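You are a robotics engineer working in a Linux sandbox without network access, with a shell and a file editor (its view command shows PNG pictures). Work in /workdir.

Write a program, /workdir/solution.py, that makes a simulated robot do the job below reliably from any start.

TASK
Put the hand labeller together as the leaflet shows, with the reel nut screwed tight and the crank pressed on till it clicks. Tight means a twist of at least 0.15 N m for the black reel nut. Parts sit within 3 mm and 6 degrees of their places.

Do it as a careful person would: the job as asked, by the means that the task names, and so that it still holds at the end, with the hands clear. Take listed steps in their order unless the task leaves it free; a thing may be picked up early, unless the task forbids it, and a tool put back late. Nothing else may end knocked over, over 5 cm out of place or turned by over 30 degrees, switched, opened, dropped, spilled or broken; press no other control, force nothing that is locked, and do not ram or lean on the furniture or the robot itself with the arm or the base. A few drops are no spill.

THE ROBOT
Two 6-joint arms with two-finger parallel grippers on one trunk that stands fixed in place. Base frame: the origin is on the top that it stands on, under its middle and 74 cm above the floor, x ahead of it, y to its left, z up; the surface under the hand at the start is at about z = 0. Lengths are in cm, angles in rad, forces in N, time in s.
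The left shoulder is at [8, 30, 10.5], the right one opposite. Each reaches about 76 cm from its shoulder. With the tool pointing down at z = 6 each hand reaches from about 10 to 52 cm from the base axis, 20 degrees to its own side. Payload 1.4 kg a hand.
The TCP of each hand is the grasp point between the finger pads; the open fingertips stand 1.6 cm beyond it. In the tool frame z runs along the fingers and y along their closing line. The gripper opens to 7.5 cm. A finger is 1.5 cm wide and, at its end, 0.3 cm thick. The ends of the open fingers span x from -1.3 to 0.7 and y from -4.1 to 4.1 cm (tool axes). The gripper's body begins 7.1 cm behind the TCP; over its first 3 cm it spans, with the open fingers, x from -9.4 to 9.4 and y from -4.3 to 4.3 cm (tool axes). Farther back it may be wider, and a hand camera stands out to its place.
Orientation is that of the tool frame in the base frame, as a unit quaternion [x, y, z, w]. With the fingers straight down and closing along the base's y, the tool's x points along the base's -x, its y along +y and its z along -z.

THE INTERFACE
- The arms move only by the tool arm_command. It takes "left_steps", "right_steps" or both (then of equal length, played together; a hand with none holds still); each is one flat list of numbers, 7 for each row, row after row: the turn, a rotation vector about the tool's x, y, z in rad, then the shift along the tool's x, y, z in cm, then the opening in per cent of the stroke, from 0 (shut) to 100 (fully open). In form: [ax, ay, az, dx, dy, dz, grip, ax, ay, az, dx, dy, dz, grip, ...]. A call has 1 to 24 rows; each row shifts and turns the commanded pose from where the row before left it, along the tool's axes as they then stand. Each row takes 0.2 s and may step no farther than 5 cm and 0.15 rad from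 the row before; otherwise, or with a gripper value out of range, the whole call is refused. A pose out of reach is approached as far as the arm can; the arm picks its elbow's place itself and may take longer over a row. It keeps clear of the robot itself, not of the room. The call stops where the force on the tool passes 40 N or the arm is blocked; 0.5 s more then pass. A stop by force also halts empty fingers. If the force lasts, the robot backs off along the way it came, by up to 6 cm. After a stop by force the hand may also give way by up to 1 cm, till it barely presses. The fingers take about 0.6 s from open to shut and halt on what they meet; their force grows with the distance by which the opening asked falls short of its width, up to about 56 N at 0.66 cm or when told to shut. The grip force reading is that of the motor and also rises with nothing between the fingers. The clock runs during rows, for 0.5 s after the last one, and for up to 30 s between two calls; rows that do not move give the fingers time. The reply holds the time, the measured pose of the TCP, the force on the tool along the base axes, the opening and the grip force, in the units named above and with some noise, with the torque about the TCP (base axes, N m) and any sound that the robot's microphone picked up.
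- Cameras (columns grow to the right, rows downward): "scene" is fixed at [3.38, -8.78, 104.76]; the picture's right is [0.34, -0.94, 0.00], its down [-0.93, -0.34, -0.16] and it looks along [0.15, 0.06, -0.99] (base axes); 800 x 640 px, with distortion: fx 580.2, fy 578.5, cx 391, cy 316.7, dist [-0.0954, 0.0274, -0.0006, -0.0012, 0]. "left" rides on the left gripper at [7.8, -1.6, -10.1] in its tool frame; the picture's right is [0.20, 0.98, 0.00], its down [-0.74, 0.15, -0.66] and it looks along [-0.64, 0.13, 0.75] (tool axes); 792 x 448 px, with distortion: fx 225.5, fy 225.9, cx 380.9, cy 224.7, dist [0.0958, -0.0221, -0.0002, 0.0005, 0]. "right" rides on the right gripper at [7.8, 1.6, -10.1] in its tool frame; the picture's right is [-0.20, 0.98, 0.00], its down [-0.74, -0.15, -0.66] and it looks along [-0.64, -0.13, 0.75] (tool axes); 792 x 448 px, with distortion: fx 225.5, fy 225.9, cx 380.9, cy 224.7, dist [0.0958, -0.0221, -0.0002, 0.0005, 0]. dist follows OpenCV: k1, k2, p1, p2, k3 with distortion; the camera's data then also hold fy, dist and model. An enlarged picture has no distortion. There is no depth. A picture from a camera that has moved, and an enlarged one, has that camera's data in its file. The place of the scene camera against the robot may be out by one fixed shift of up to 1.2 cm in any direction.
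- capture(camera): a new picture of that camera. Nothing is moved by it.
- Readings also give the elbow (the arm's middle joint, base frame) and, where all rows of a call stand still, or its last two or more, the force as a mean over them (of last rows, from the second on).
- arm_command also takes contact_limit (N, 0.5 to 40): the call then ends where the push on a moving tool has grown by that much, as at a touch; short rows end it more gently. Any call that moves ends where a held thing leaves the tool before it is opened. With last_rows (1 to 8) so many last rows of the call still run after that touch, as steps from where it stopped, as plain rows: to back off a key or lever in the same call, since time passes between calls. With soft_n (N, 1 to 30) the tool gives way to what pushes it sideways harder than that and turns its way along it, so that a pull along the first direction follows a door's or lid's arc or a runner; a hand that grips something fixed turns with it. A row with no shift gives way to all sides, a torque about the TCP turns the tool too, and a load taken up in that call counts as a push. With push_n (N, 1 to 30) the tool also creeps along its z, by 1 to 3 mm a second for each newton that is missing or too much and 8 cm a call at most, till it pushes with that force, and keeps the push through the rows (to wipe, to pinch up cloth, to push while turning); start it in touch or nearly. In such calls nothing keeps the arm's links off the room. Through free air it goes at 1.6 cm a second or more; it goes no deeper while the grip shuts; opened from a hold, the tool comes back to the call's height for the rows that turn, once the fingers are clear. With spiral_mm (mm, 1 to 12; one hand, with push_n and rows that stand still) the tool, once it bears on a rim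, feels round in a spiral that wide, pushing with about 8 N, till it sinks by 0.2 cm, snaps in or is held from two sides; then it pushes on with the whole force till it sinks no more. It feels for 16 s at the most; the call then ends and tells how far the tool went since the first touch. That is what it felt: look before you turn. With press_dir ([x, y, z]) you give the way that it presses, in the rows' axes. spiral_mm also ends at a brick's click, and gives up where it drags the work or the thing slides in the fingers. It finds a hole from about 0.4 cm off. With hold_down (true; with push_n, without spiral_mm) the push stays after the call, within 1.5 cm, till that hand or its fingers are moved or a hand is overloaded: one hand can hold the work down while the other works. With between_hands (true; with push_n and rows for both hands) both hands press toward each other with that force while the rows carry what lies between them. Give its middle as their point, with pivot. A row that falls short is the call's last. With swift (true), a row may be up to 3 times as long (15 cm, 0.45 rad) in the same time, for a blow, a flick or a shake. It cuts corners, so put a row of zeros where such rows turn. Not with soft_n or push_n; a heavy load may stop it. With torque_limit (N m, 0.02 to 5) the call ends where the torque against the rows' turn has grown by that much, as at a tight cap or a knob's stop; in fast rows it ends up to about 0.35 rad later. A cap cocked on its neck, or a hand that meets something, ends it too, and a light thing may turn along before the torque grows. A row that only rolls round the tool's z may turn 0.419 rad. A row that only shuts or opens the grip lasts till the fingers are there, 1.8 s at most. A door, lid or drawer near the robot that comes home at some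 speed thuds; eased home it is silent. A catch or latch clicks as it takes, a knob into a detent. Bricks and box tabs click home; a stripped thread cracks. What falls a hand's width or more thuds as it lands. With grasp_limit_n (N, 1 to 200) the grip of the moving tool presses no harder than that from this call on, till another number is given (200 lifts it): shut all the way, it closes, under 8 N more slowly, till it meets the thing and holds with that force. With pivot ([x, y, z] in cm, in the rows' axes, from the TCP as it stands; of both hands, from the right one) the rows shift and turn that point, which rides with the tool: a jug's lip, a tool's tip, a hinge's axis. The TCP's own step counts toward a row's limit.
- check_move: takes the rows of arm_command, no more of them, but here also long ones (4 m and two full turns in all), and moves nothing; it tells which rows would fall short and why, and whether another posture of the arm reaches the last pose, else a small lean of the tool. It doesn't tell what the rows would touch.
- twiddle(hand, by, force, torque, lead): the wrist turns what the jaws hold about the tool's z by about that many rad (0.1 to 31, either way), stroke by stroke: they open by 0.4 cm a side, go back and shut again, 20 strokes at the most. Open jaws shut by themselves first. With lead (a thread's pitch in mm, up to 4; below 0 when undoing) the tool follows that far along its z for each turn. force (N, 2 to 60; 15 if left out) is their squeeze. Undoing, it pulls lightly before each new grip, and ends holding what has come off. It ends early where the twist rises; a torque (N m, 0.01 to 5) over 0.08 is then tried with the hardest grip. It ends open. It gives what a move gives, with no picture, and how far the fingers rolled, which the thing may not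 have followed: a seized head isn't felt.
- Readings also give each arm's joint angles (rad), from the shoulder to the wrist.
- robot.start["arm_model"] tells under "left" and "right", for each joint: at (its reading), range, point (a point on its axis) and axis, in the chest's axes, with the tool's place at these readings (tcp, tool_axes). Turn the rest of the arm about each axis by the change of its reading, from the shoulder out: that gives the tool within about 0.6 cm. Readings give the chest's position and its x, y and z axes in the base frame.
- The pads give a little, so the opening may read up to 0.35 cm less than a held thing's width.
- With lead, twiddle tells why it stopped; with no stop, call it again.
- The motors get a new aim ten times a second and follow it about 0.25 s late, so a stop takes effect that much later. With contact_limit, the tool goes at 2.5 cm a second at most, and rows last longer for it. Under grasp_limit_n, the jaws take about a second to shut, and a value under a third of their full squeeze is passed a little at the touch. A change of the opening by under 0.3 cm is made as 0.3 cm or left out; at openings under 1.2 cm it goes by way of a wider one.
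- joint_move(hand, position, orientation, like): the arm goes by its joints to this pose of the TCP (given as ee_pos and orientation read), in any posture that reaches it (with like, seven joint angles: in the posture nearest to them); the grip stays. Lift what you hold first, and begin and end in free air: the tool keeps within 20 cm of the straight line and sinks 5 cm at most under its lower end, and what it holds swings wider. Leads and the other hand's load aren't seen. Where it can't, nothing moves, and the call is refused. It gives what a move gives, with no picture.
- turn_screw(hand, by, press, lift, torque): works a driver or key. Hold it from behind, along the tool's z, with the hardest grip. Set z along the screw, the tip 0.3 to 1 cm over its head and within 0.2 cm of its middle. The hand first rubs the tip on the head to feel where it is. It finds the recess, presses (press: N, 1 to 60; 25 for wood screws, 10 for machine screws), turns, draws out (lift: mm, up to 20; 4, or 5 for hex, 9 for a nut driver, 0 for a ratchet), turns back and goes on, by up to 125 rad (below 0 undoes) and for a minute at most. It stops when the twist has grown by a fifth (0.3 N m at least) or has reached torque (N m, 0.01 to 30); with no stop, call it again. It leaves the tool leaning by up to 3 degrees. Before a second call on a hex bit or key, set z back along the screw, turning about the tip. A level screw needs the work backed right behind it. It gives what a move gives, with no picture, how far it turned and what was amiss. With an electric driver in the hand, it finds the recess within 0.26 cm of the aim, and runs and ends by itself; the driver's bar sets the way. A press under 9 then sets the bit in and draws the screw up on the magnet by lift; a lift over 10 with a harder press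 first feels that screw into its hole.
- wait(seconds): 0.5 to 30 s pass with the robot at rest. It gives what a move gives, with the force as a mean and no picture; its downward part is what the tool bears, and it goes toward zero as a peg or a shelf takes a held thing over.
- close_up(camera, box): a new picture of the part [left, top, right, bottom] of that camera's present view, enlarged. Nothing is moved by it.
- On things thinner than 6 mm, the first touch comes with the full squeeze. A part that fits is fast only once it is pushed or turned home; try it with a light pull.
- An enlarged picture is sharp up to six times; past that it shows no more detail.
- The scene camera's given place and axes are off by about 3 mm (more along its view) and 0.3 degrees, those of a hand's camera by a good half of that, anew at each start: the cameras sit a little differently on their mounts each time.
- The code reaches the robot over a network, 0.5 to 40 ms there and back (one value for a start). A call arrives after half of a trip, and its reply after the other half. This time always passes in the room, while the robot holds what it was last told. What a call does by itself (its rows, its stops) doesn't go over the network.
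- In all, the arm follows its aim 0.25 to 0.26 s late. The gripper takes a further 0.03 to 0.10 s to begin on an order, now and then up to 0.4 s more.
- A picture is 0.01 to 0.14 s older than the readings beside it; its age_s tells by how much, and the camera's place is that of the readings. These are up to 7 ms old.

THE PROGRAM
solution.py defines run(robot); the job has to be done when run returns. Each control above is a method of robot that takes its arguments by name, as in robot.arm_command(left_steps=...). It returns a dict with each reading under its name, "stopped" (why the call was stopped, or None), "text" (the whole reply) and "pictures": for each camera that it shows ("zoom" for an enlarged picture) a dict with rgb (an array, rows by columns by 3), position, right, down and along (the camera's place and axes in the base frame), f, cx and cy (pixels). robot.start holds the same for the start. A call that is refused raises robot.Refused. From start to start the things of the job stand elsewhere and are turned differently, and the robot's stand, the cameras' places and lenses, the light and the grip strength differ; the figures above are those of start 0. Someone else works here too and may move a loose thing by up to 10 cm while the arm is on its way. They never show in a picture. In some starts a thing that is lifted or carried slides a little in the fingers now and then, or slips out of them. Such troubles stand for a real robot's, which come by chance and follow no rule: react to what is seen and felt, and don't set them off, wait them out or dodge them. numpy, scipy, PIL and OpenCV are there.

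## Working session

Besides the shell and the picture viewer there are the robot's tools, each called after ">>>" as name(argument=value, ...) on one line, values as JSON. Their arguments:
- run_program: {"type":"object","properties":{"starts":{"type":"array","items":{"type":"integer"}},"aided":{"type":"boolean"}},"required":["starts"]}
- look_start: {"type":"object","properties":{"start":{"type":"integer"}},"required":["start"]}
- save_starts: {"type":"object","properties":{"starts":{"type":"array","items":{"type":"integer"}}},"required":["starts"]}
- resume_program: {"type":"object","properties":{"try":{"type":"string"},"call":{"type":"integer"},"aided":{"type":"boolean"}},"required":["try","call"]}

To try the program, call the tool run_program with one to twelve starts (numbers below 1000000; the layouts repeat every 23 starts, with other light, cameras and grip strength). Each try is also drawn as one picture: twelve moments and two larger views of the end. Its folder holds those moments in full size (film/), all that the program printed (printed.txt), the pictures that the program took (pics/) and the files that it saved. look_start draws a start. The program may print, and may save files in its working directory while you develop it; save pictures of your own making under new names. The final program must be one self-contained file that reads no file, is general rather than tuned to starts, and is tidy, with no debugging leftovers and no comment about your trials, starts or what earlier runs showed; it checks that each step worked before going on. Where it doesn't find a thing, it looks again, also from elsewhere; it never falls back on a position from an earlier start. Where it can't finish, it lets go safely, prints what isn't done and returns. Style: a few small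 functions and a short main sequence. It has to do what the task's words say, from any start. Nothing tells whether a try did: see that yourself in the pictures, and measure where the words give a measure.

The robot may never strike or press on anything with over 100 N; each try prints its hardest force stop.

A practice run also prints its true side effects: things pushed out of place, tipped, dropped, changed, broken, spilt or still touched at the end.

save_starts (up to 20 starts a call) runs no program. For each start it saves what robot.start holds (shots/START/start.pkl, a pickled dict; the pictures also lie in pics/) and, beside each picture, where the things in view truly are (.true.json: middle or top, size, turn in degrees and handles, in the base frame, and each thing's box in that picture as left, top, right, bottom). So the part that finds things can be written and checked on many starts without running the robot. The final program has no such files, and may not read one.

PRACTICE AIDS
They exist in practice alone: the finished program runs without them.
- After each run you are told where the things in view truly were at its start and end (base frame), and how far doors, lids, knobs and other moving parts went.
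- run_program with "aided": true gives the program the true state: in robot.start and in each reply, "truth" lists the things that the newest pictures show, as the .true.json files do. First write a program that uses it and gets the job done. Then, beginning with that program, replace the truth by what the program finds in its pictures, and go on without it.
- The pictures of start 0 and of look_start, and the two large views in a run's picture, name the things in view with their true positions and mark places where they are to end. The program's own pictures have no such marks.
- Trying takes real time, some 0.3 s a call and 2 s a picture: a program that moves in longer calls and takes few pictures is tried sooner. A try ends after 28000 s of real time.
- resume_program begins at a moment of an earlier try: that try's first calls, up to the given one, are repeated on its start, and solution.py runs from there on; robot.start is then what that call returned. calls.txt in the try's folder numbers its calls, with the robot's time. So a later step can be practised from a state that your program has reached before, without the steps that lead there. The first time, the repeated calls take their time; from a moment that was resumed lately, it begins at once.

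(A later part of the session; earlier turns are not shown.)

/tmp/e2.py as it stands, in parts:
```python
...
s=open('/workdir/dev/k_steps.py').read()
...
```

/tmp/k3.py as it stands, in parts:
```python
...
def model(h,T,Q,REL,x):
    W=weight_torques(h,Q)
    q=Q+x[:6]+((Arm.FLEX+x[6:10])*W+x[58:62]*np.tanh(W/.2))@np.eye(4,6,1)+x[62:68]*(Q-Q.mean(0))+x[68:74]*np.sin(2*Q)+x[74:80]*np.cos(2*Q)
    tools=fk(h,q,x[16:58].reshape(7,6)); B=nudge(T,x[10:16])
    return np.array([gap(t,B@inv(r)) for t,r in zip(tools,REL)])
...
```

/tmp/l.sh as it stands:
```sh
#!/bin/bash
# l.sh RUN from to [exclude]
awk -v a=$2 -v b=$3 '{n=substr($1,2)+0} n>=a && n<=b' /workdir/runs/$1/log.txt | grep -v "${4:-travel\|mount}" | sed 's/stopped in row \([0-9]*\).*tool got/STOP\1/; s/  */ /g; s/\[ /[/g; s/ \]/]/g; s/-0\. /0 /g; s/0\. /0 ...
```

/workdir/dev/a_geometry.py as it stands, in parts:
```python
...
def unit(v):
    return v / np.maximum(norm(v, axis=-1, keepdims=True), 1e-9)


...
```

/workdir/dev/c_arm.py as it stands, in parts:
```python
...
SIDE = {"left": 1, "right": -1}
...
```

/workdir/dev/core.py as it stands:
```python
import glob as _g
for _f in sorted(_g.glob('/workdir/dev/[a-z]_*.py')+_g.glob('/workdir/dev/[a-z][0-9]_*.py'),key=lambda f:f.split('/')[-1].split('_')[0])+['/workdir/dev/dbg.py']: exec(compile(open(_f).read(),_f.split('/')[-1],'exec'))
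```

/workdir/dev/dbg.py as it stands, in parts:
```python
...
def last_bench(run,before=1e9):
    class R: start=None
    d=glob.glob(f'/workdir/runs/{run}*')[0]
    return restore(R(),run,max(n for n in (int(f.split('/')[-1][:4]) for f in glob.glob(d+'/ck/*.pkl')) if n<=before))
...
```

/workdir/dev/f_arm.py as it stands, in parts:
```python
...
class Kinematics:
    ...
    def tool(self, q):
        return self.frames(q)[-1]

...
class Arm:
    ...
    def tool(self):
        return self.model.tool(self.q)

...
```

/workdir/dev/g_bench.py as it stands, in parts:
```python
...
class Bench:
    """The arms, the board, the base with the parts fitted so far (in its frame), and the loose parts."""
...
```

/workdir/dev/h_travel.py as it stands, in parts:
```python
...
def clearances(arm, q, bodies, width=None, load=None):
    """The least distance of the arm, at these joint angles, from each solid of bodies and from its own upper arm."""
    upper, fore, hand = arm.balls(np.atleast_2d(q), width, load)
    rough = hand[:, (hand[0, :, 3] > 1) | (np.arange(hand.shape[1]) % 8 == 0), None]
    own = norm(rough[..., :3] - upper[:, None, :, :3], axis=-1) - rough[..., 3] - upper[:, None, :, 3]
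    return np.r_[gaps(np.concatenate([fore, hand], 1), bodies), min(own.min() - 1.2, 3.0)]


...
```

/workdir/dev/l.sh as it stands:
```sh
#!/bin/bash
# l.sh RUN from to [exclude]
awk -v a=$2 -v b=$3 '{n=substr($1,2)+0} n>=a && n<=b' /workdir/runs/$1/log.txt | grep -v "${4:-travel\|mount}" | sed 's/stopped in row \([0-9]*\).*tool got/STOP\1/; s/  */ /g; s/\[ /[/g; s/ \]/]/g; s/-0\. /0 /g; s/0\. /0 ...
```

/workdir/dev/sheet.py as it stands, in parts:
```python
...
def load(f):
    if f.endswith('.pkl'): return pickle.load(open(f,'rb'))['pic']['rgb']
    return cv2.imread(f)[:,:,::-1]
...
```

```bash
cd /workdir && python3 dev/summ.py 032; /tmp/l.sh 032_start16 0 75 | head -70
```

```text
032_start12 [600 t775 r890  | 56 roller 1.0r l10<rest> [58 the white roller isn't where it was] | 69 roller 1.1r l10...D.84 | 95 roller 1.0l l0...D.83 | 125 nest 4.4r l0F..D.79 | 150 plate 1.8r l10F..dd.dd.dd.dd.dd.dd.dd.dd.dD.66 | 243 hub 1.2l l10...D.74 | 269 roll 1.2l l0...ddFddd.ddFD.77 | 318 cover 1.0l l10...D.77 | 345 nut 3.2l l0...D.61.61 11s.62S.64S | 481 spool 1.1r l10...d.82 | 503 drum 1.7r l0...D.79 | 532 crank 8.5r l59...Ded.D.64.55.52PP.66.58.64.65.58.66
032_start13 [828 t936 r1070  | 64 roller 1.1r l10...dd.dd.83 | 104 roller 1.2r l10...dd.dd.DeD.83 | 180 nest 8.5r l0 HALT..D | 202 nest 1.6r l0...D.79 | 227 plate 2.1r l20...dd.dd.dd.dd.dd.dd.dd.dd.D.59 | 360 hub 1.5l l20...D.63 | 446 roll 1.4l l10...D.72 | 471 cover 1.3l l10...D.72 | 497 nut 6.4l l0...D.57.61 14s.51S.52S | 656 spool 1.9r l30...D.78 | 682 drum 2.3r l10...D.77 | 735 crank 18.0r l94 HALT..D | 754 crank 7.7l l45 | 759 crank 9.1l l52...Ded.DeDeD.63.65.64PP.60.58.62
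032_start14 [626 t825 r899  | 57 roller 1.0r l10...D.81 | 82 roller 1.0r l10...D.83 | 106 nest 1.7r l0...d.74 | 129 plate 2.0r l0...dd.d.72 | 164 hub 1.5l l20.F.D.73 | 191 roll 1.9l l20...D.79 [219 the red cover can't be taken where it lies]<rest> | 231 cover 1.6r l20...D.72 | 258 nut 8.9l l20 HALT..d | 276 nut 1.9r l0...dd.dd.dD.59.65 16s.67S.66S | 462 spool 1.4r l10...DeD.79 | 489 drum 2.3r l0...dd.81 | 537 crank 17.9r l110 HALT..D | 557 crank 7.5l l59...D.68.57.60PP.59.58.57.52.59.56
032_start15 [508 t709 r820  | 48 roller 0.9l l0...D.80 | 71 roller 2.4r l10...dD.82 | 98 nest 1.6l l0 [105 the orange nest isn't where it was] | 115 nest 1.4l l0...D.77 | 141 plate 1.9l l20...dd.dd.dD.69 | 185 hub 1.1l l10...D.64 | 211 roll 1.1l l0...dD.76 | 232 cover 1.1l l0...DeD.70 | 258 nut 2.5l l0F..d.45.58 11s.50S.55S | 386 spool 1.6r l20...d.76 | 412 drum 2.4r l20...dd.D.74 | 452 crank 9.5r l59F..ddd.61.57.56PPP.61.63.67
032_start16 [900 t1035 r1232  [5 the base isn't to be seen] [8 the base isn't to be seen] | 96 roller 1.1r l10...D.84<rest> | 223 roller 8.8l l45 [235 the white roller isn't where it was]<rest> | 363 roller 12.2l l94 HALT..d | 379 roller 4.3l l59..FD.76 | 404 nest 3.5l l0...D.74 | 431 plate 1.7r l10...D.63 | 457 hub 1.3l l10...D.73 | 481 roll 4.4r l38<rest> [485 the label roll isn't where it was] | 553 roll 1.4l l10...dd.79 | 577 cover 1.7l l10 [581 the red cover isn't where it was] | 594 cover 1.7l l10...dd.76 | 662 nut 1.5l l0F..d.63.66 12s.59S.63S | 794 spool 1.9r l30...D.81 | 822 drum 2.2r l0...dd.D.81 | 854 crank 8.5r l59F..D.69.58.60PPP.69.57.64
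032_start17 [678 t838 r962  | 60 roller 1.1l l10...D.83 | 85 roller 6.3l l30...D.84 | 106 nest 2.0r l0<rest> | 110 nest 1.7r l0<rest> [112 the orange nest isn't where it was] | 121 nest 2.7r l0...D.79 | 147 plate 2.4l l30F..dd.dd.dd.dd.dd.dd.dd.ddFdd [240 the peel plate doesn't go on]F.dd.dd.ddFddFD.72 | 310 hub 1.5l l10...D.79 | 332 roll 1.3l l10...dd.d.84 | 364 cover 1.1l l10...D.73 | 387 nut 3.1l l0...D.62.63 11s.64S.67S | 505 spool 1.8r l20..Fd.76 | 535 drum 2.4l l20...D.79 | 600 crank 17.8r l94 HALT..d | 616 crank 7.6l l45 | 621 crank 9.4l l52...DeDe.58.60.62PP.61.67.62.56.56.52
[3 t8] board [30.46 -2.27 -0.03] [-0.2 -0.2 -89.9] 0.47
[3 t8] leaflet [-1.8 27.25 -0.02] [0.1 -0.4 -0.8] 0.56
[5 t8] base [22.98 -7.84 1.1] [0 -0.2 -179.9] 0.18
[5 t8] TROUBLE the base isn't to be seen
[6 t8] board [30.46 -2.27 0.01] [0 0 -89.9] 0.47
[6 t8] leaflet [-1.82 27.23 -0.01] [0.1 -0.4 -0.7] 0.56
[8 t8] base [22.98 -7.84 1.1] [0 -0.2 -179.9] 0.17
[8 t8] TROUBLE the base isn't to be seen
[9 t8] board [30.49 -2.3 -0.07] [0 -0.1 -89.9] 0.48
[9 t8] leaflet [-1.79 27.29 -0.01] [0.1 -0.4 -0.8] 0.58
[11 t8] base [28.48 -2.34 1.11] [-0.1 -0.2 -90.] 0.45
[17 t18] sight left score 0.60 seen 833 reach 3.0 chi 2 [-1.51 -0.51 -0.43] [-2.6 1.9 0.9]
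[20 t24] sight left score 0.73 seen 798 reach 0.7 chi 1 [-0.06 0.08 0.11] [0.2 0.3 0.2]
[22 t27] sight left score 0.69 seen 674 reach 0.5 chi 4 [0.09 -0.2 0.16] [-0.1 0.3 -0.2]
[24 t30] sight left score 0.64 seen 860 reach 0.5 chi 1 [-0.07 0 -0.05] [0 0.1 0.1]
[25 t34] errors left [0.1 0.1 -0.1 -2.9 0.2 1.1 0 0.1 0.5 1.1 0 -1.1] [0.02 -0.01 0.05] [0.05 -0.04 0.] 0.11 [28.06 -2.09 1.1] [0 0 -90.]
[31 t41] sight right score 0.63 seen 772 reach 3.3 chi 4 [1.88 1.35 -0.26] [0.3 -1.7 -2.8]
[33 t46] sight right score 0.68 seen 585 reach 0.6 chi 3 [0.17 -0.25 -0.27] [-0.5 -0.3 0.3]
[35 t51] sight right score 0.74 seen 635 reach 0.5 chi 3 [0.03 -0.12 0.01] [-0.2 -0.5 0.1]
[37 t54] sight right score 0.66 seen 652 reach 0.5 chi 0 [0 0.01 0.03] [0 0.1 -0.1]
[38 t59] errors right [-0.2 0 -0.3 -2.8 -0.5 -3.3 0 0.1 0.4 1.1 0.3 -1.] [0.02 -0.06 -0.02] [0.08 0.07 -0.02] 0.12 [28.05 -2.02 1.1] [0 0 -90.]
[40 t59] spot red cover [25.25 29.75] score 0.79 merit 71 rating 0.79 tilt 0 
[40 t59] search red cover 0.79 [25.68 29.43 0.41] [-0.1 -0.2 -12.2] 
[41 t59] spot blue spool [45.25 -34.25] score 0.55 merit 20 rating 0.55 tilt 17 
[42 t59] spot blue spool [47.25 -37.25] score 0.19 merit -1 rating 0.00 tilt 174 
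[43 t59] spot blue spool [43.25 -31.25] score 0.36 merit 9 rating 0.27 tilt 14 
[44 t59] spot blue spool [-3.25 -43.5] score 0.61 merit 13 rating 0.37 tilt 109 
[44 t59] search blue spool 0.55 [45.23 -34.48 0.95] [0 16.7 0.5] 
[45 t59] spot orange nest [17.25 -5.] score 0.70 merit 38 rating 0.70 tilt 0 
[45 t59] search orange nest 0.70 [16.91 -4.74 0.41] [-0.2 0.3 111.3] 
[46 t59] spot grey hub [44. 29.5] score 0.73 merit 55 rating 0.73 tilt 0 
[46 t59] search grey hub 0.73 [44.81 28.77 0.41] [0 0.1 0.2] 
[47 t59] spot label roll [18.25 29.5] score 0.39 merit 4 rating 0.13 tilt 79 
[48 t59] spot label roll [16. -11.25] score 0.42 merit 2 rating 0.04 tilt 111 
[49 t59] spot label roll [39.25 -33.] score 0.17 merit -5 rating 0.00 tilt 93 
[50 t59] spot label roll [41. 22.] score 0.11 merit -15 rating 0.00 tilt 7 
[50 t59] search label roll 0.38 None None
[51 t59] spot black drum [42. -16.75] score 0.72 merit 36 rating 0.72 tilt 0 
[51 t59] search black drum 0.72 [42.4 -16.82 0.4] [0.1 0.1 -4.1] 
[52 t59] spot black nut [25.25 -35.5] score 0.25 merit -0 rating 0.00 tilt 92 
[53 t59] spot black nut [3.75 -6.] score 0.47 merit 4 rating 0.32 tilt 75 
[54 t59] spot black nut [13.75 28.75] score 0.42 merit 4 rating 0.22 tilt 108 
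[55 t59] spot black nut [13.75 -46.] score 0.24 merit -1 rating 0.00 tilt 98 
[55 t59] search black nut 0.38 None None
[56 t59] spot crank [25.25 -35.5] score 0.41 merit 8 rating 0.23 tilt 83 
[57 t59] spot crank [45.25 -17.75] score 0.39 merit 9 rating 0.20 tilt 112 
[58 t59] spot crank [13.75 -45.75] score 0.26 merit 1 rating 0.01 tilt 98 
[59 t59] spot crank [3.75 -7.] score 0.19 merit -3 rating 0.00 tilt 98 
[59 t59] search crank 0.38 None None
[60 t59] spot white roller [63. -28.] score 0.34 merit 4 rating 0.14 tilt 17 
[61 t59] spot white roller [10.25 -49.75] score 0.24 merit 0 rating 0.01 tilt 90 
[62 t59] spot white roller [8.75 -52.5] score 0.23 merit 1 rating 0.03 tilt 89 
[63 t59] spot white roller [11.75 -47.] score 0.25 merit 1 rating 0.02 tilt 86 
[63 t59] search white roller 0.38 None None
[64 t59] spot white roller [63. -28.] score 0.32 merit 2 rating 0.11 tilt 92 
[65 t59] spot white roller [10.25 -49.75] score 0.22 merit -2 rating 0.00 tilt 93 
[66 t59] spot white roller [8.75 -52.5] score 0.25 merit 1 rating 0.02 tilt 91 
[67 t59] spot white roller [11.75 -47.] score 0.25 merit 0 rating 0.01 tilt 86 
[67 t59] search white roller 0.38 None None
[68 t59] plate 0.61 [0.02 0 -0.] [0 0.2 0.4] 
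[68 t59] changed 0.0
[72 t76] measure blue spool flat 0.18 free 0.79 seen 135 [45.26 -34.61 0.72] free-flat [0 0.3 0 -0.11 0.1 0.68] 
[72 t76] measure blue spool flat 0.18 free 0.78 seen 135 [45.26 -34.61 0.72] free-flat [-0.01 0.29 0 -0.17 0.07 0.7] 
```

```bash
cd /workdir && ls runs/032_start16/pics | head -8; python3 - <<'E'
import glob,cv2,numpy as np
fs=sorted(glob.glob('/workdir/runs/032_start16/pics/*_zoom.png'),key=lambda f:int(f.split('/')[-1].split('_')[0]))
im=cv2.imread(fs[0]); print(im.shape); cv2.imwrite('/workdir/pics/s.png',cv2.resize(im,None,fx=1.5,fy=1.5))
E
```

```text
000_left.json
000_left.png
000_right.json
000_right.png
000_scene.json
000_scene.png
004_zoom.json
004_zoom.png
(640, 800, 3)
```

View /workdir/pics/s.png

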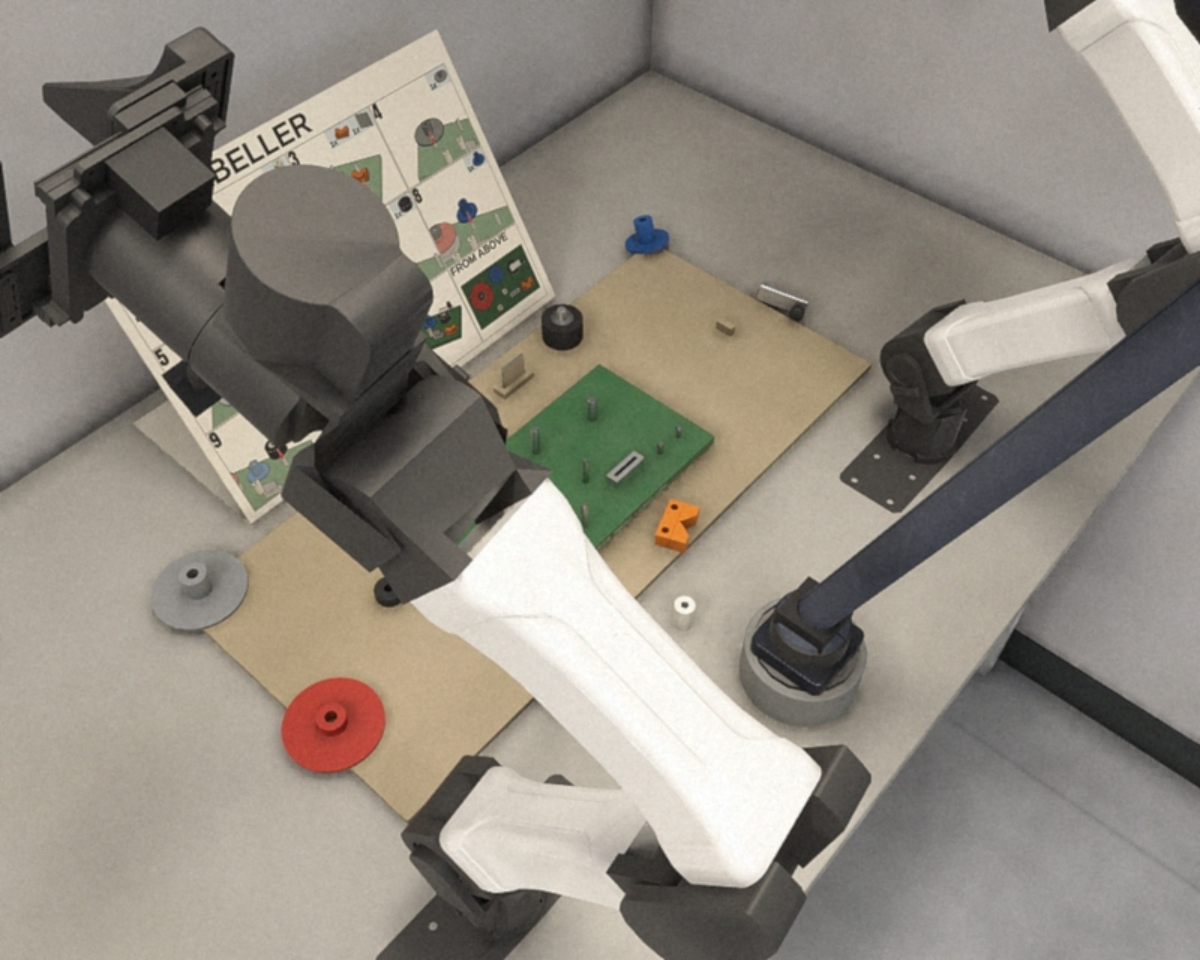

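```bash
cd /workdir && python3 - <<'E'
import glob,json,numpy as np
seen={}
for f in glob.glob('/workdir/runs/*/pics/000_scene.json')+glob.glob('/workdir/shots/*/pics/000_scene.json'):
    s=f.split('/')[3]; s=int(s.split('start')[-1]); seen[s]=json.load(open(f))
for s in sorted(seen):
    p=seen[s]; print(s,np.round(p['position'],1),np.round(p['along'],2),np.round(p['right'],2),round(p['f']))
E
```

```text
0 [  3.4  -8.8 104.8] [ 0.15  0.06 -0.99] [ 0.34 -0.94  0.  ] 580
1 [-1.7 10.5 99.2] [ 0.23 -0.18 -0.96] [-0.62 -0.79  0.  ] 592
2 [ -0.3   1.4 103.5] [ 0.28 -0.02 -0.96] [-0.08 -1.    0.  ] 749
3 [  6.6   6.6 105.7] [ 0.13 -0.06 -0.99] [-0.43 -0.9   0.  ] 580
4 [ -6.6  20.9 135.3] [ 0.21 -0.23 -0.95] [-0.73 -0.68  0.  ] 793
5 [  0.9 -15.  101.4] [ 0.22  0.22 -0.95] [ 0.71 -0.71  0.  ] 640
6 [ -7.7 -18.6 106.3] [ 0.33  0.2  -0.92] [ 0.52 -0.85  0.  ] 715
7 [  3.9   0.5 104.7] [ 0.15  0.08 -0.99] [ 0.47 -0.89  0.  ] 609
8 [ -5.7 -15.  144.6] [ 0.22  0.03 -0.98] [ 0.14 -0.99  0.  ] 793
9 [  0.3  -3.6 107.2] [ 0.21  0.01 -0.98] [ 0.03 -1.    0.  ] 682
10 [  2.8  12.8 103.2] [ 0.22 -0.22 -0.95] [-0.7  -0.72  0.  ] 643
11 [  3.2   0.8 104.8] [ 0.23  0.   -0.97] [ 0.01 -1.    0.  ] 742
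12 [ -3.1  -2.4 102.5] [ 0.25  0.01 -0.97] [ 0.05 -1.    0.  ] 631
13 [-29.7  49.8 118.7] [ 0.43 -0.39 -0.82] [-0.67 -0.75  0.  ] 793
14 [ -0.9  15.8 105.1] [ 0.21 -0.22 -0.95] [-0.72 -0.69  0.  ] 606
15 [ -7.5 -15.2 101.2] [ 0.28  0.23 -0.93] [ 0.64 -0.77  0.  ] 638
16 [-18.2  47.7  85.5] [ 0.42 -0.47 -0.77] [-0.75 -0.67  0.  ] 790
17 [  3.1 -16.3 103.2] [ 0.25  0.19 -0.95] [ 0.6 -0.8  0. ] 673
23 [ -1.8 -12.4 103.2] [ 0.21  0.1  -0.97] [ 0.45 -0.89  0.  ] 592
24 [ 10.9   9.8 102.2] [ 0.09 -0.14 -0.99] [-0.84 -0.55  0.  ] 597
25 [ 11.4   1.8 106.2] [ 0.15 -0.02 -0.99] [-0.16 -0.99  0.  ] 691
26 [  9.7  11.3 105.5] [ 0.09 -0.13 -0.99] [-0.82 -0.57  0.  ] 661
27 [  9.1  -2.7 106.1] [ 0.16 -0.05 -0.99] [-0.3  -0.95  0.  ] 630
28 [  7.5   1.6 105.8] [ 0.2   0.04 -0.98] [ 0.18 -0.98  0.  ] 728
29 [  0.7 -14.5 109.5] [ 0.21  0.19 -0.96] [ 0.66 -0.75  0.  ] 671
30 [  5.    1.5 105. ] [ 0.13  0.07 -0.99] [ 0.44 -0.9   0.  ] 610
31 [  6.8   7.5 110. ] [ 0.12 -0.15 -0.98] [-0.77 -0.63  0.  ] 605
32 [-15.4 -33.9 133.3] [ 0.22  0.33 -0.92] [ 0.83 -0.56  0.  ] 793
33 [  7.7  19.1 102.6] [ 0.16 -0.3  -0.94] [-0.88 -0.47  0.  ] 702
34 [  1.1   8.1 103.6] [ 0.28 -0.07 -0.96] [-0.23 -0.97  0.  ] 751
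```

```bash
cd /workdir && python3 - <<'E'
import glob,cv2,numpy as np
ims=[]
for r in ('032_start13','028_start32','032_start14','028_start31'):
    fs=sorted(glob.glob(f'/workdir/runs/{r}/pics/*_zoom.png'),key=lambda f:int(f.split('/')[-1].split('_')[0]))
    ims.append(cv2.imread(fs[0]))
cv2.imwrite('/workdir/pics/s.png',np.vstack([np.hstack(ims[:2]),np.hstack(ims[2:])]))
E
```

```text
(no output)
```

View /workdir/pics/s.png

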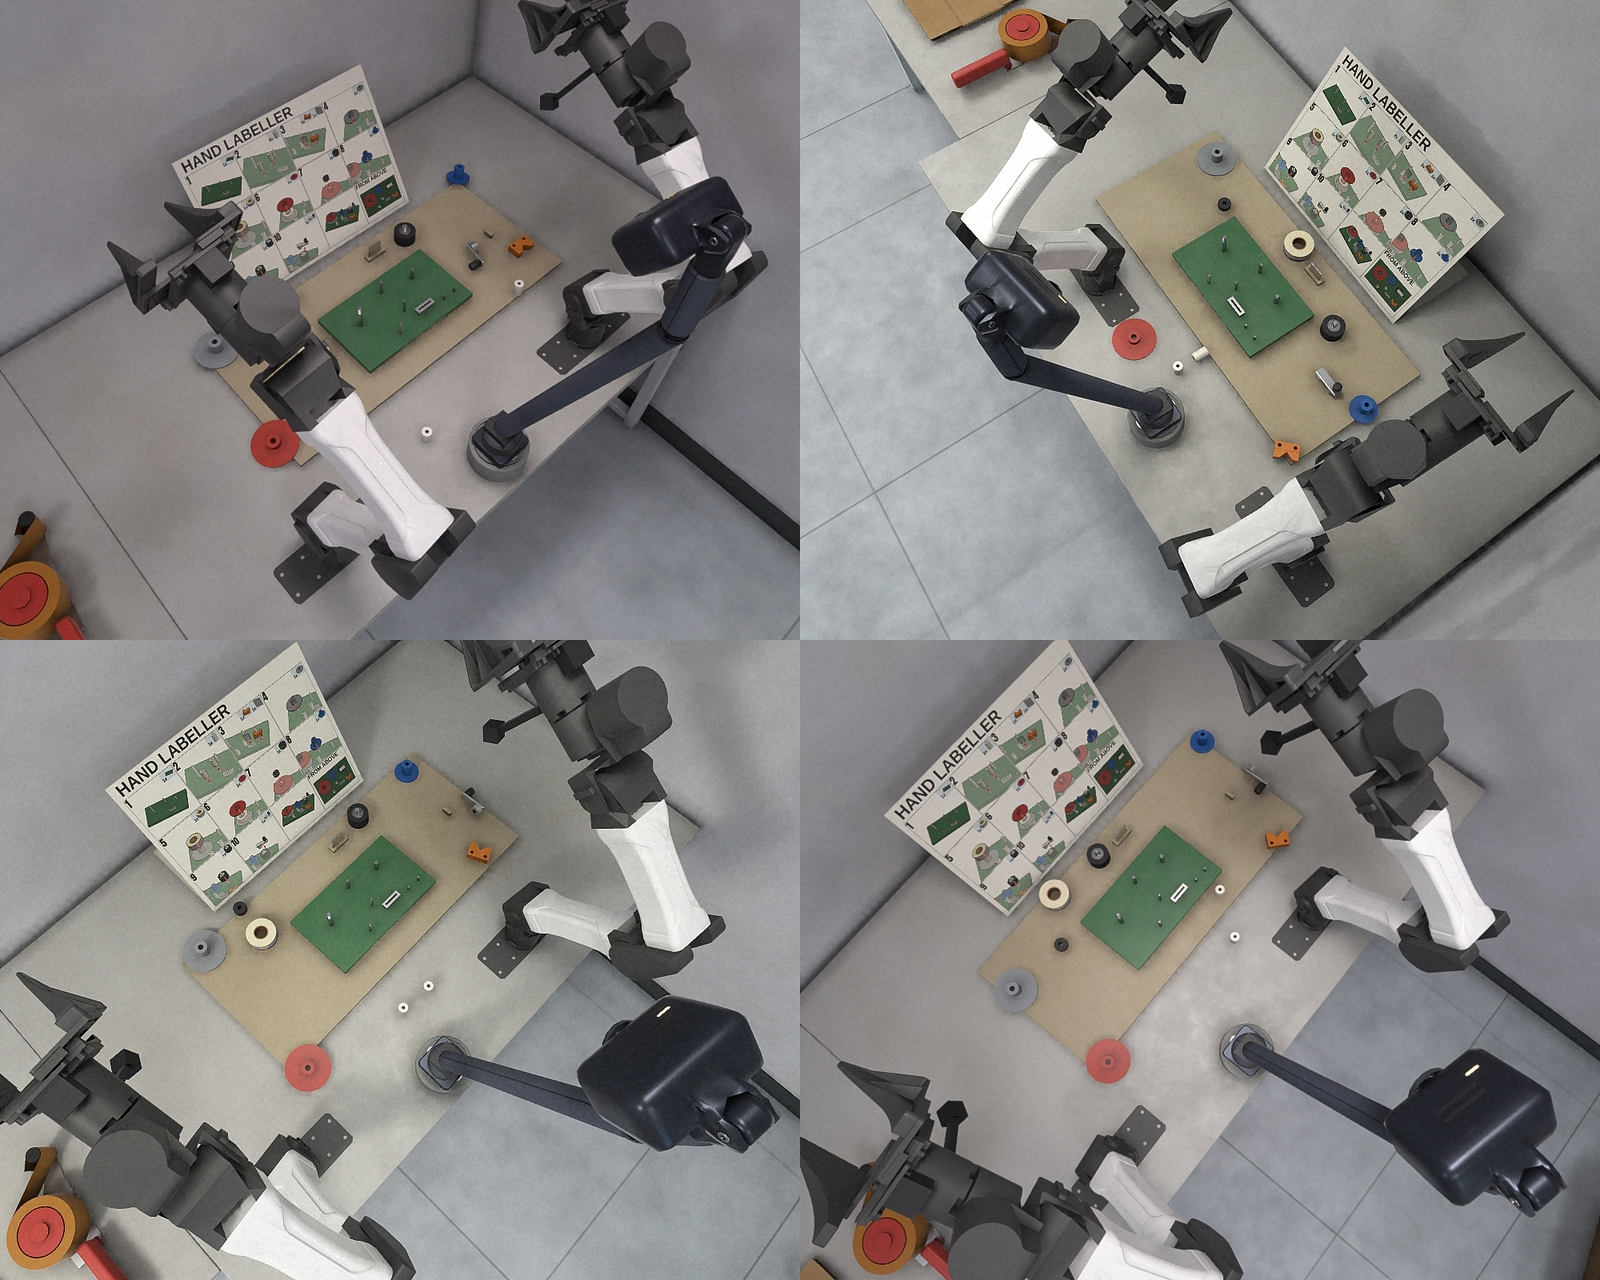

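```bash
cd /workdir && cat > /tmp/p.py <<'E'
exec(open('/workdir/dev/core.py').read())
b=last_bench('032_start16')
pts=np.array([(x,y,1.5) for x in np.arange(8,53,2.) for y in np.arange(-45,46,2.) if x>20 or abs(y)<22])
def hidden(arm,q,eye):
    balls=np.vstack(arm.balls(q)); rays=unit(pts-eye)
    return (norm(np.cross(balls[:,None,:3]-eye,rays),axis=2)<balls[:,None,3]+0.5).any(0)
cams=[(3.4,-8.8,104.8),(-6.6,20.9,135),(-29.7,49.8,118.7),(-18,47.7,85.5),(-18,-47.7,85.5),(-29,-45,118),(-15,-34,133),(10,60,80),(-40,0,90)]
folds={'up':(-0.7,1.7,0.2),'low':(-1.35,2.85,-1.3),'lowf':(-1.35,2.75,0),'mid':(-1.0,2.5,-1.3),'home':(0.45,1.45,1.25)}
for c in cams:
    arm=b.arms[int(c[1]<0)]; print(c,arm.hand)
    for n,f in folds.items():
        print('   ',n,[f"{hidden(arm,np.r_[s*SIDE[arm.hand],f,0,0],np.array(c)).mean():.2f}" for s in (-1.2,-0.9,-0.6,-0.3,0.1,0.5,0.9,1.3)])
arm=b.arms[1]
for n,f in folds.items():
    for s in (-1.2,-0.6,0.1,0.5,0.9):
        q=np.r_[-s,f,0,0]; balls=np.vstack(arm.balls(q)); print(n,s,(balls[:,:3]-balls[:,3:]).min(0).round(),(balls[:,:3]+balls[:,3:]).max(0).round(),arm.model.tool(q)[:3,3].round(),clearances(arm,q,[(Bench.ROOM,np.eye(4))]).round(1))
E
python3 /tmp/p.py
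```

```text
(3.4, -8.8, 104.8) right
    up ['0.14', '0.17', '0.20', '0.13', '0.02', '0.00', '0.00', '0.00']
    low ['0.01', '0.01', '0.01', '0.02', '0.02', '0.00', '0.00', '0.00']
    lowf ['0.05', '0.05', '0.05', '0.06', '0.06', '0.02', '0.00', '0.00']
    mid ['0.03', '0.04', '0.06', '0.06', '0.03', '0.00', '0.00', '0.00']
    home ['0.19', '0.19', '0.19', '0.18', '0.11', '0.01', '0.00', '0.00']
(-6.6, 20.9, 135) left
    up ['0.13', '0.13', '0.14', '0.14', '0.12', '0.05', '0.01', '0.02']
    low ['0.02', '0.02', '0.02', '0.02', '0.02', '0.02', '0.01', '0.01']
    lowf ['0.05', '0.05', '0.05', '0.05', '0.05', '0.03', '0.01', '0.01']
    mid ['0.06', '0.06', '0.06', '0.07', '0.07', '0.04', '0.01', '0.01']
    home ['0.17', '0.17', '0.16', '0.13', '0.12', '0.04', '0.00', '0.00']
(-29.7, 49.8, 118.7) left
    up ['0.33', '0.26', '0.21', '0.19', '0.20', '0.24', '0.31', '0.35']
    low ['0.12', '0.12', '0.11', '0.12', '0.12', '0.12', '0.13', '0.15']
    lowf ['0.11', '0.11', '0.10', '0.10', '0.11', '0.11', '0.10', '0.09']
    mid ['0.21', '0.19', '0.19', '0.19', '0.19', '0.20', '0.23', '0.24']
    home ['0.27', '0.23', '0.16', '0.14', '0.13', '0.14', '0.09', '0.04']
(-18, 47.7, 85.5) left
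    up ['0.47', '0.35', '0.30', '0.30', '0.31', '0.33', '0.42', '0.54']
    low ['0.22', '0.21', '0.21', '0.21', '0.22', '0.23', '0.24', '0.24']
    lowf ['0.16', '0.16', '0.16', '0.15', '0.16', '0.17', '0.16', '0.14']
    mid ['0.39', '0.33', '0.28', '0.27', '0.26', '0.29', '0.35', '0.42']
    home ['0.37', '0.26', '0.18', '0.17', '0.16', '0.17', '0.13', '0.06']
(-18, -47.7, 85.5) right
    up ['0.47', '0.34', '0.31', '0.29', '0.31', '0.33', '0.43', '0.54']
    low ['0.22', '0.21', '0.21', '0.21', '0.22', '0.23', '0.23', '0.24']
    lowf ['0.16', '0.15', '0.15', '0.15', '0.16', '0.17', '0.15', '0.14']
    mid ['0.39', '0.32', '0.28', '0.26', '0.26', '0.29', '0.35', '0.42']
    home ['0.37', '0.26', '0.18', '0.16', '0.16', '0.17', '0.13', '0.06']
(-29, -45, 118) right
    up ['0.32', '0.24', '0.20', '0.18', '0.19', '0.23', '0.28', '0.32']
    low ['0.12', '0.11', '0.11', '0.11', '0.11', '0.12', '0.12', '0.13']
    lowf ['0.11', '0.10', '0.10', '0.10', '0.10', '0.10', '0.09', '0.09']
    mid ['0.20', '0.19', '0.18', '0.18', '0.18', '0.19', '0.22', '0.23']
    home ['0.27', '0.23', '0.16', '0.12', '0.12', '0.13', '0.08', '0.03']
(-15, -34, 133) right
    up ['0.19', '0.19', '0.17', '0.16', '0.16', '0.15', '0.09', '0.08']
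    low ['0.05', '0.05', '0.05', '0.05', '0.05', '0.04', '0.03', '0.02']
    lowf ['0.07', '0.07', '0.06', '0.06', '0.06', '0.05', '0.02', '0.02']
    mid ['0.10', '0.10', '0.10', '0.10', '0.10', '0.10', '0.07', '0.06']
    home ['0.19', '0.19', '0.16', '0.12', '0.12', '0.09', '0.02', '0.00']
(10, 60, 80) left
    up ['0.01', '0.04', '0.18', '0.33', '0.49', '0.63', '0.59', '0.16']
    low ['0.07', '0.09', '0.13', '0.16', '0.16', '0.13', '0.07', '0.03']
    lowf ['0.10', '0.15', '0.16', '0.17', '0.16', '0.12', '0.04', '0.01']
    mid ['0.05', '0.11', '0.21', '0.30', '0.36', '0.31', '0.22', '0.07']
    home ['0.18', '0.41', '0.45', '0.38', '0.32', '0.27', '0.12', '0.00']
(-40, 0, 90) left
    up ['0.02', '0.00', '0.00', '0.00', '0.01', '0.04', '0.10', '0.18']
    low ['0.13', '0.12', '0.11', '0.08', '0.05', '0.04', '0.04', '0.10']
    lowf ['0.21', '0.21', '0.20', '0.16', '0.09', '0.04', '0.04', '0.11']
    mid ['0.13', '0.09', '0.08', '0.07', '0.05', '0.04', '0.07', '0.16']
    home ['0.37', '0.25', '0.18', '0.15', '0.10', '0.03', '0.01', '0.00']
up -1.2 [ -6. -50.   7.] [16. -3. 61.] [14. -6. 54.] [3. 3. 3. 3. 3. 3. 3. 3.]
up -0.6 [-14. -44.   7.] [ 29. -12.  61.] [ 26. -15.  54.] [3. 3. 3. 3. 3. 3. 3. 3.]
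up 0.1 [-16. -37.   7.] [ 32. -24.  61.] [ 31. -33.  54.] [3. 3. 3. 3. 3. 3. 3. 3.]
up 0.5 [-15. -45.   7.] [ 30. -18.  61.] [ 27. -43.  54.] [3. 3. 3. 3. 3. 3. 3. 3.]
up 0.9 [-10. -53.   7.] [ 23. -13.  61.] [ 21. -51.  54.] [3. 3. 3. 3. 3. 3. 3. 3.]
low -1.2 [ -8. -57.   7.] [ 12. -13.  48.] [  8. -21.  47.] [3. 3. 3. 3. 3. 3. 3. 3.]
low -0.6 [-19. -48.   7.] [ 18. -18.  48.] [ 12. -25.  47.] [3. 3. 3. 3. 3. 3. 3. 3.]
low 0.1 [-23. -36.   7.] [ 22. -23.  48.] [ 14. -31.  47.] [3. 3. 3. 3. 3. 3. 3. 3.]
low 0.5 [-20. -39.   7.] [ 21. -14.  48.] [ 13. -35.  47.] [3. 3. 3. 3. 3. 3. 3. 3.]
low 0.9 [-14. -43.   7.] [17. -7. 48.] [ 10. -37.  47.] [3. 3. 3. 3. 3. 3. 3. 3.]
lowf -1.2 [ -8. -57.   7.] [16. -6. 35.] [13. -8. 26.] [3. 3. 3. 3. 3. 3. 3. 3.]
lowf -0.6 [-19. -48.   7.] [ 27. -14.  35.] [ 24. -17.  26.] [3. 3. 3. 3. 3. 3. 3. 3.]
lowf 0.1 [-23. -37.   7.] [ 30. -23.  35.] [ 28. -32.  26.] [3. 3. 3. 3. 3. 3. 3. 3.]
lowf 0.5 [-20. -44.   7.] [ 28. -14.  35.] [ 26. -41.  26.] [3. 3. 3. 3. 3. 3. 3. 3.]
lowf 0.9 [-14. -51.   7.] [22. -7. 35.] [ 20. -49.  26.] [3. 3. 3. 3. 3. 3. 3. 3.]
mid -1.2 [ -7. -53.   7.] [ 13. -10.  57.] [  9. -18.  55.] [3. 3. 3. 3. 3. 3. 3. 3.]
mid -0.6 [-16. -46.   7.] [ 21. -16.  57.] [ 15. -23.  55.] [3. 3. 3. 3. 3. 3. 3. 3.]
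mid 0.1 [-20. -36.   7.] [ 25. -24.  57.] [ 17. -31.  55.] [3. 3. 3. 3. 3. 3. 3. 3.]
mid 0.5 [-17. -40.   7.] [ 24. -16.  57.] [ 16. -36.  55.] [3. 3. 3. 3. 3. 3. 3. 3.]
mid 0.9 [-12. -46.   7.] [ 20. -10.  57.] [ 12. -40.  55.] [3. 3. 3. 3. 3. 3. 3. 3.]
home -1.2 [ -0. -33.   7.] [25. 12. 44.] [17.  2.  8.] [3. 3. 3. 3. 3. 3. 3. 3.]
home -0.6 [  2. -34.   7.] [43. -2. 44.] [ 33. -11.   9.] [3. 3. 3. 3. 3. 3. 3. 3.]
home 0.1 [  3. -39.   7.] [ 49. -24.  44.] [ 39. -33.   9.] [3. 3. 3. 3. 3. 3. 3. 3.]
home 0.5 [  2. -55.   7.] [ 45. -25.  44.] [ 35. -46.   8.] [3. 3. 3. 3. 3. 3. 3. 3.]
home 0.9 [  1. -67.   7.] [ 36. -27.  44.] [ 26. -57.   8.] [3. 3. 3. 3. 3. 3. 3. 3.]
```

```bash
cd /workdir && /tmp/l.sh 032_start12 150 242 "travel" 170 | cut -c1-170
```

```text
[150 t180] on pin orange nest 0.79 [0 -0.01 0.02 0.01 0.05 0.07] 
[150 t180] plan peel plate cost 1.8 right lean 10 grip 0.3 seat tilt 10
[152 t183] measure peel plate flat 0.62 free 0.65 seen 68 [46.03 -7.88 0.77] free-flat [0.02 0 0 0.03 0.18 -0.19] 
[152 t183] measure peel plate flat 0.62 free 0.66 seen 68 [46.03 -7.87 0.77] free-flat [0.02 0 0.01 0.04 0.23 -0.24] 
[154 t186] measure peel plate flat 0.50 free 0.50 seen 77 [45.99 -7.83 0.77] free-flat [0.02 0 0.01 0.03 0.21 -0.23] 
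[157 t189] measure peel plate flat 0.58 free 0.55 seen 78 [45.98 -7.84 0.8] free-flat [0.02 0 0.01 0.04 0.26 -0.25] 
[158 t192] gripped 0.23 33.9 [0 0 0.01 0.15 0.19 -0.21]
[160 t193] load plain 0.64 free 0.71 seen 62 w 0.23 plain [0 0 0.01 -0.04 0 -0.06] free [0 0 0.01 -0.06 0 -0.09] 
[163 t197] load plain 0.69 free 0.70 seen 54 w 0.23 plain [0 0 0 -0.03 0 -0.01] free [0 -0.01 0 -0.04 -0.01 -0.] 
[163 t197] sight right score 0.65 seen 936 reach 0.5 chi 1 [-0.04 -0.05 0.03] [0 0 -0.]
[167 t199] load plain 0.75 free 0.77 seen 63 w 0.23 plain [0 0 0 0 0 0.01] free [0 0.01 0 -0.05 -0.01 0.14] 
[167 t199] sight right score 0.63 seen 779 reach 0.5 chi 1 [0 -0.01 0.05] [0.1 0 0.1]
[172 t204] down 8 True [0 0 0 -0.16 -0.09 1.07] [-0.1, -2.4, 0.1]
[173 t205] down 8 True [0 0 0 -0.19 -0.12 1.07] [-1.7, -1.6, -0.5]
[176 t206] load plain 0.71 free 0.71 seen 60 w 0.23 plain [0 0 0 -0.01 0 0.01] free [-0.01 0.02 -0.02 -0.06 0.02 0.2] 
[176 t206] sight right score 0.65 seen 815 reach 0.5 chi 1 [0.02 0.01 -0.] [-0.2 0 -0.1]
[179 t210] down 8 True [0 0 0 -0.06 -0.06 1.12] [-0.7, -2.6, -0.4]
[180 t211] down 8 True [0 0.01 0 -0.1 -0.06 1.11] [-1.4, -2.3, 0.7]
[183 t212] load plain 0.75 free 0.77 seen 62 w 0.23 plain [0 0 0 0 0 0.01] free [0 0.01 0 -0.05 -0.01 0.14] 
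[183 t212] sight right score 0.64 seen 783 reach 0.5 chi 1 [0 0.01 0.05] [0 0.1 -0.]
[187 t216] down 8 True [0 0 0 -0.11 -0.07 1.07] [-2.1, -1.1, 0.0]
[188 t217] down 8 True [0 0 0 -0.14 -0.15 1.07] [-0.1, -0.5, 1.4]
[191 t218] load plain 0.73 free 0.69 seen 61 w 0.23 plain [0 0 0 -0.01 0 0.01] free [-0.01 0.1 0.01 0.25 0.02 0.22] 
[191 t218] sight right score 0.65 seen 791 reach 0.5 chi 1 [-0.02 -0.01 0.05] [0 0 0.]
[194 t222] down 8 True [0 0 0 -0.08 -0.08 1.04] [-1.1, -2.5, -0.3]
[195 t223] down 8 True [0 0 0 -0.04 -0.07 1.04] [-1.2, -0.6, 0.0]
[199 t224] load plain 0.72 free 0.75 seen 60 w 0.23 plain [-0.01 0 -0.01 0 0.02 0.01] free [-0.01 0.01 -0.01 -0.04 0.01 0.14] 
[199 t224] sight right score 0.65 seen 792 reach 0.5 chi 2 [0.02 -0.01 0.06] [0 0.1 0.]
[202 t228] down 8 True [0 0 0 -0.09 -0.11 1.05] [-2.6, -2.8, -0.5]
[203 t229] down 8 True [0 0 0 0 -0.02 1.03] [-1.8, -1.2, -0.4]
[207 t231] load plain 0.73 free 0.74 seen 61 w 0.23 plain [0 0 0 -0.01 0 0.] free [0 -0.01 -0.01 -0.09 -0.01 0.08] 
[207 t231] sight right score 0.64 seen 833 reach 0.5 chi 1 [0 0 0.04] [0 0 -0.]
[210 t235] down 8 True [0 0 0 -0.08 -0.1 1.11] [-1.5, -3.0, -0.7]
[211 t236] down 8 True [0 0 0 -0.08 -0.15 1.08] [0.0, -1.1, 0.3]
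[214 t237] load plain 0.70 free 0.75 seen 61 w 0.23 plain [0 0 0 0 0.01 0.01] free [0 0.02 0 -0.06 -0.01 0.18] 
[214 t237] sight right score 0.65 seen 777 reach 0.5 chi 0 [0 -0.01 -0.01] [-0.1 0 0.]
[219 t242] down 8 True [0 0 -0.01 0.04 -0.01 1.1] [-2.0, -2.5, -1.8]
[220 t243] down 8 True [0 0 0 -0.04 -0.03 1.11] [-1.5, -1.5, -1.1]
[224 t244] load plain 0.75 free 0.78 seen 60 w 0.23 plain [0 0 0 0 0 0.01] free [0 0.01 0 -0.05 -0.01 0.13] 
[224 t244] sight right score 0.65 seen 816 reach 0.5 chi 1 [-0.02 -0.03 0.03] [0 0 0.]
[232 t252] down 8 True [0 0 0 -0.09 -0.05 1.08] [-1.9, -1.5, -0.6]
[233 t253] down 8 True [0 0 0 -0.12 -0.09 1.06] [-2.6, -2.3, 0.2]
[237 t255] load plain 0.74 free 0.76 seen 62 w 0.23 plain [0 0 0 -0.01 0 0.01] free [0 0.01 0 -0.06 -0.01 0.12] 
[237 t255] sight right score 0.63 seen 826 reach 0.5 chi 0 [-0.03 -0.01 0.03] [0 0 -0.]
[239 t258] down 8 True [0 0 0 0.09 0.07 1.05] [-2.7, -2.3, -1.2]
[240 t259] down 8 False [0 0 0 0.04 -0.09 -0.07] [0.1, 1.6, 4.8]
```

```bash
cd /workdir && /tmp/l.sh 032_start17 147 310 "travel\|sight" 170 | cut -c1-150
```

```text
[147 t172] on pin orange nest 0.79 [0 -0.01 0 -0.02 -0.01 0.08] 
[147 t172] plan peel plate cost 2.4 left lean 30 grip 0.3 seat tilt 31
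[150 t181] measure peel plate flat 0.75 free 0.75 seen 71 [45.96 2.02 0.78] free-flat [0 0 0 0.01 -0.08 -0.05] 
[150 t181] measure peel plate flat 0.75 free 0.75 seen 71 [45.96 2.04 0.79] free-flat [0 0 0 0 -0.03 -0.02] 
[152 t184] measure peel plate flat 0.67 free 0.66 seen 76 [45.94 2. 0.74] free-flat [0 0 0 0.01 -0.09 -0.04] 
[157 t188] measure peel plate flat 0.75 free 0.75 seen 76 [45.94 2. 0.74] free-flat [0 0 0 0.01 -0.05 -0.02] 
[158 t190] gripped 0.22 50.5 [0 0 0 -0.08 0.04 0.01]
[160 t192] load plain 0.51 free 0.75 seen 51 w 0.24 plain [-0.01 0 -0.01 -0.05 -0.01 -0.02] free [0 -0.03 0 -0.29 0.01 0.16] 
[163 t194] load plain 0.81 free 0.81 seen 48 w 0.24 plain [0 0 0 0 0 -0.] free [0 0.02 0 0.05 0 -0.06] 
[166 t196] load plain 0.77 free 0.76 seen 49 w 0.24 plain [0 0 0 0.01 0 0.] free [0 0.03 -0.01 0.08 -0.01 -0.13] 
[169 t200] down 8 True [0 0 0 -0.09 0.03 0.92] [-2.4, 1.3, -1.6]
[170 t201] down 8 True [0 0 0 -0.01 -0.03 0.9] [-1.6, 1.7, 1.0]
[173 t202] load plain 0.74 free 0.74 seen 51 w 0.24 plain [0 0 0 0.02 0 0.] free [0 -0.01 0 0.09 0 0.02] 
[177 t206] down 8 True [0 0 0 0.03 -0.11 0.92] [-2.0, 1.9, -0.7]
[178 t208] down 8 True [0 0 0 0 -0.09 0.9] [-2.8, 1.2, -0.1]
[181 t208] load plain 0.76 free 0.72 seen 52 w 0.24 plain [0 0 0 0.03 0 0.01] free [-0.01 -0.02 0 0.11 0.01 0.1] 
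[186 t214] down 8 True [-0.01 -0.01 0 0.06 -0.14 1.] [-1.5, 0.6, -1.5]
[187 t215] down 8 True [-0.01 0 -0.01 0.07 -0.24 0.98] [-1.0, 0.9, -0.5]
[191 t216] load plain 0.76 free 0.81 seen 51 w 0.24 plain [0 0 0 0.03 0.01 0.01] free [0 0.05 0 0.15 -0.01 -0.13] 
[194 t220] down 8 True [0 0 0 0.02 -0.01 0.87] [-1.9, 1.5, 0.2]
[195 t222] down 8 True [0 0 0 0 -0.03 0.86] [-1.2, 2.1, -0.6]
[199 t223] load plain 0.77 free 0.82 seen 51 w 0.24 plain [0 0.01 0.01 0.03 0.01 0.01] free [0 0.05 0 0.14 -0.01 -0.11] 
[205 t229] down 8 True [0 0 0 -0.02 -0.09 0.84] [-1.8, 1.8, -1.2]
[206 t230] down 8 True [0 0 0.01 -0.02 -0.09 0.84] [-2.1, 1.9, 0.2]
[210 t232] load plain 0.69 free 0.72 seen 51 w 0.24 plain [0 0.01 0.01 0.04 0.01 0.02] free [-0.01 0 0 0.17 0.01 0.03] 
[218 t240] down 8 True [0 0 0 -0.16 0.08 0.85] [-1.4, 0.3, -0.5]
[219 t241] down 8 True [0 0 0 -0.14 0.07 0.84] [-0.7, 1.8, 2.3]
[222 t242] load plain 0.77 free 0.81 seen 51 w 0.24 plain [0 0.01 0.01 0.03 0.01 0.01] free [0 0.08 0 0.19 0 -0.15] 
[224 t245] down 8 True [0 0 0 -0.22 0.04 1.09] [-2.2, 2.1, -0.4]
[225 t246] down 8 True [0 0 0 -0.03 -0.03 0.96] [-1.5, 1.2, -2.1]
[228 t247] load plain 0.73 free 0.67 seen 53 w 0.24 plain [0 0.01 0.01 0.03 0.01 0.] free [-0.01 0.01 0.02 0.11 0.04 0.15] 
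[232 t252] down 8 True [0 0 0 0.05 -0.06 0.84] [-2.1, 1.0, 0.2]
[233 t253] down 8 True [0 0 0 0.02 -0.08 0.83] [-1.4, 1.0, 0.7]
[236 t254] load plain 0.67 free 0.80 seen 52 w 0.24 plain [0 0.01 0.01 0.03 0.01 0.01] free [0 0.04 0 0.18 0.01 -0.03] 
[239 t258] down 8 True [-0.02 -0.01 0 0.03 -0.27 0.98] [-1.6, 1.4, -0.2]
[240 t259] down 8 True [-0.02 0 -0.01 0.08 -0.26 0.93] [-2.0, 1.5, -0.4]
[240 t259] TROUBLE the peel plate doesn't go on
[247 t266] base [32.95 7.93 1.11] [0.5 -0.3 -90.2] 0.67
[251 t271] load plain 0.73 free 0.84 seen 45 w 0.24 plain [0 0 0 -0.01 0.01 -0.02] free [0.01 0.06 -0.01 0.04 -0.02 -0.21] 
[254 t273] load plain 0.75 free 0.76 seen 49 w 0.24 plain [0 0 0 0.01 0 -0.] free [0 -0.01 0 0.01 0 0.03] 
[260 t279] down 8 True [0 0 0 -0.1 0.02 1.09] [0.0, 0.1, 0.5]
[261 t280] down 8 True [0 0.01 0 -0.13 0 1.05] [-2.0, 1.0, -0.8]
[265 t282] load plain 0.73 free 0.74 seen 48 w 0.24 plain [0 0 0 0.02 0 0.01] free [0 0.03 0 0.1 -0.01 -0.08] 
[272 t288] down 8 True [-0.01 0 0 -0.08 -0.05 0.98] [-2.3, 1.0, -1.1]
[273 t290] down 8 True [-0.01 0 0 -0.06 -0.07 0.95] [-1.9, 0.2, 0.3]
[276 t291] load plain 0.79 free 0.79 seen 50 w 0.24 plain [0 0.01 0.01 0.04 0.01 0.02] free [0 0.05 0 0.14 0 -0.1] 
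[283 t297] down 8 True [-0.01 0 0 -0.06 -0.08 0.95] [-2.0, 1.6, -1.8]
[284 t299] down 8 True [0 0 0 -0.11 -0.15 0.94] [-2.9, 1.5, -0.4]
[287 t300] load plain 0.65 free 0.77 seen 53 w 0.24 plain [0 0.01 0.01 0.04 0.01 0.01] free [-0.01 0.02 0.01 0.19 0.02 0.03] 
[295 t307] down 8 True [-0.01 0 0 -0.05 -0.09 0.75] [-0.7, 0.9, -0.9]
[296 t308] down 8 True [0 0 0 -0.01 -0.12 0.74] [-2.2, 0.7, -0.1]
[299 t309] load plain 0.70 free 0.83 seen 51 w 0.24 plain [0 0 0 0.01 0 -0.01] free [0.01 0.09 -0.01 0.08 -0.02 -0.26] 
[307 t317] down 8 False [-0.01 0 0 0 -0.17 -0.04] [0.3, 0.0, 2.0]
[310 t320] on pin peel plate 0.72 [0 0 0 -0.05 -0.01 -0.01] 
[310 t320] plan grey hub cost 1.5 left lean 10 grip 2.4 seat tilt 11
```

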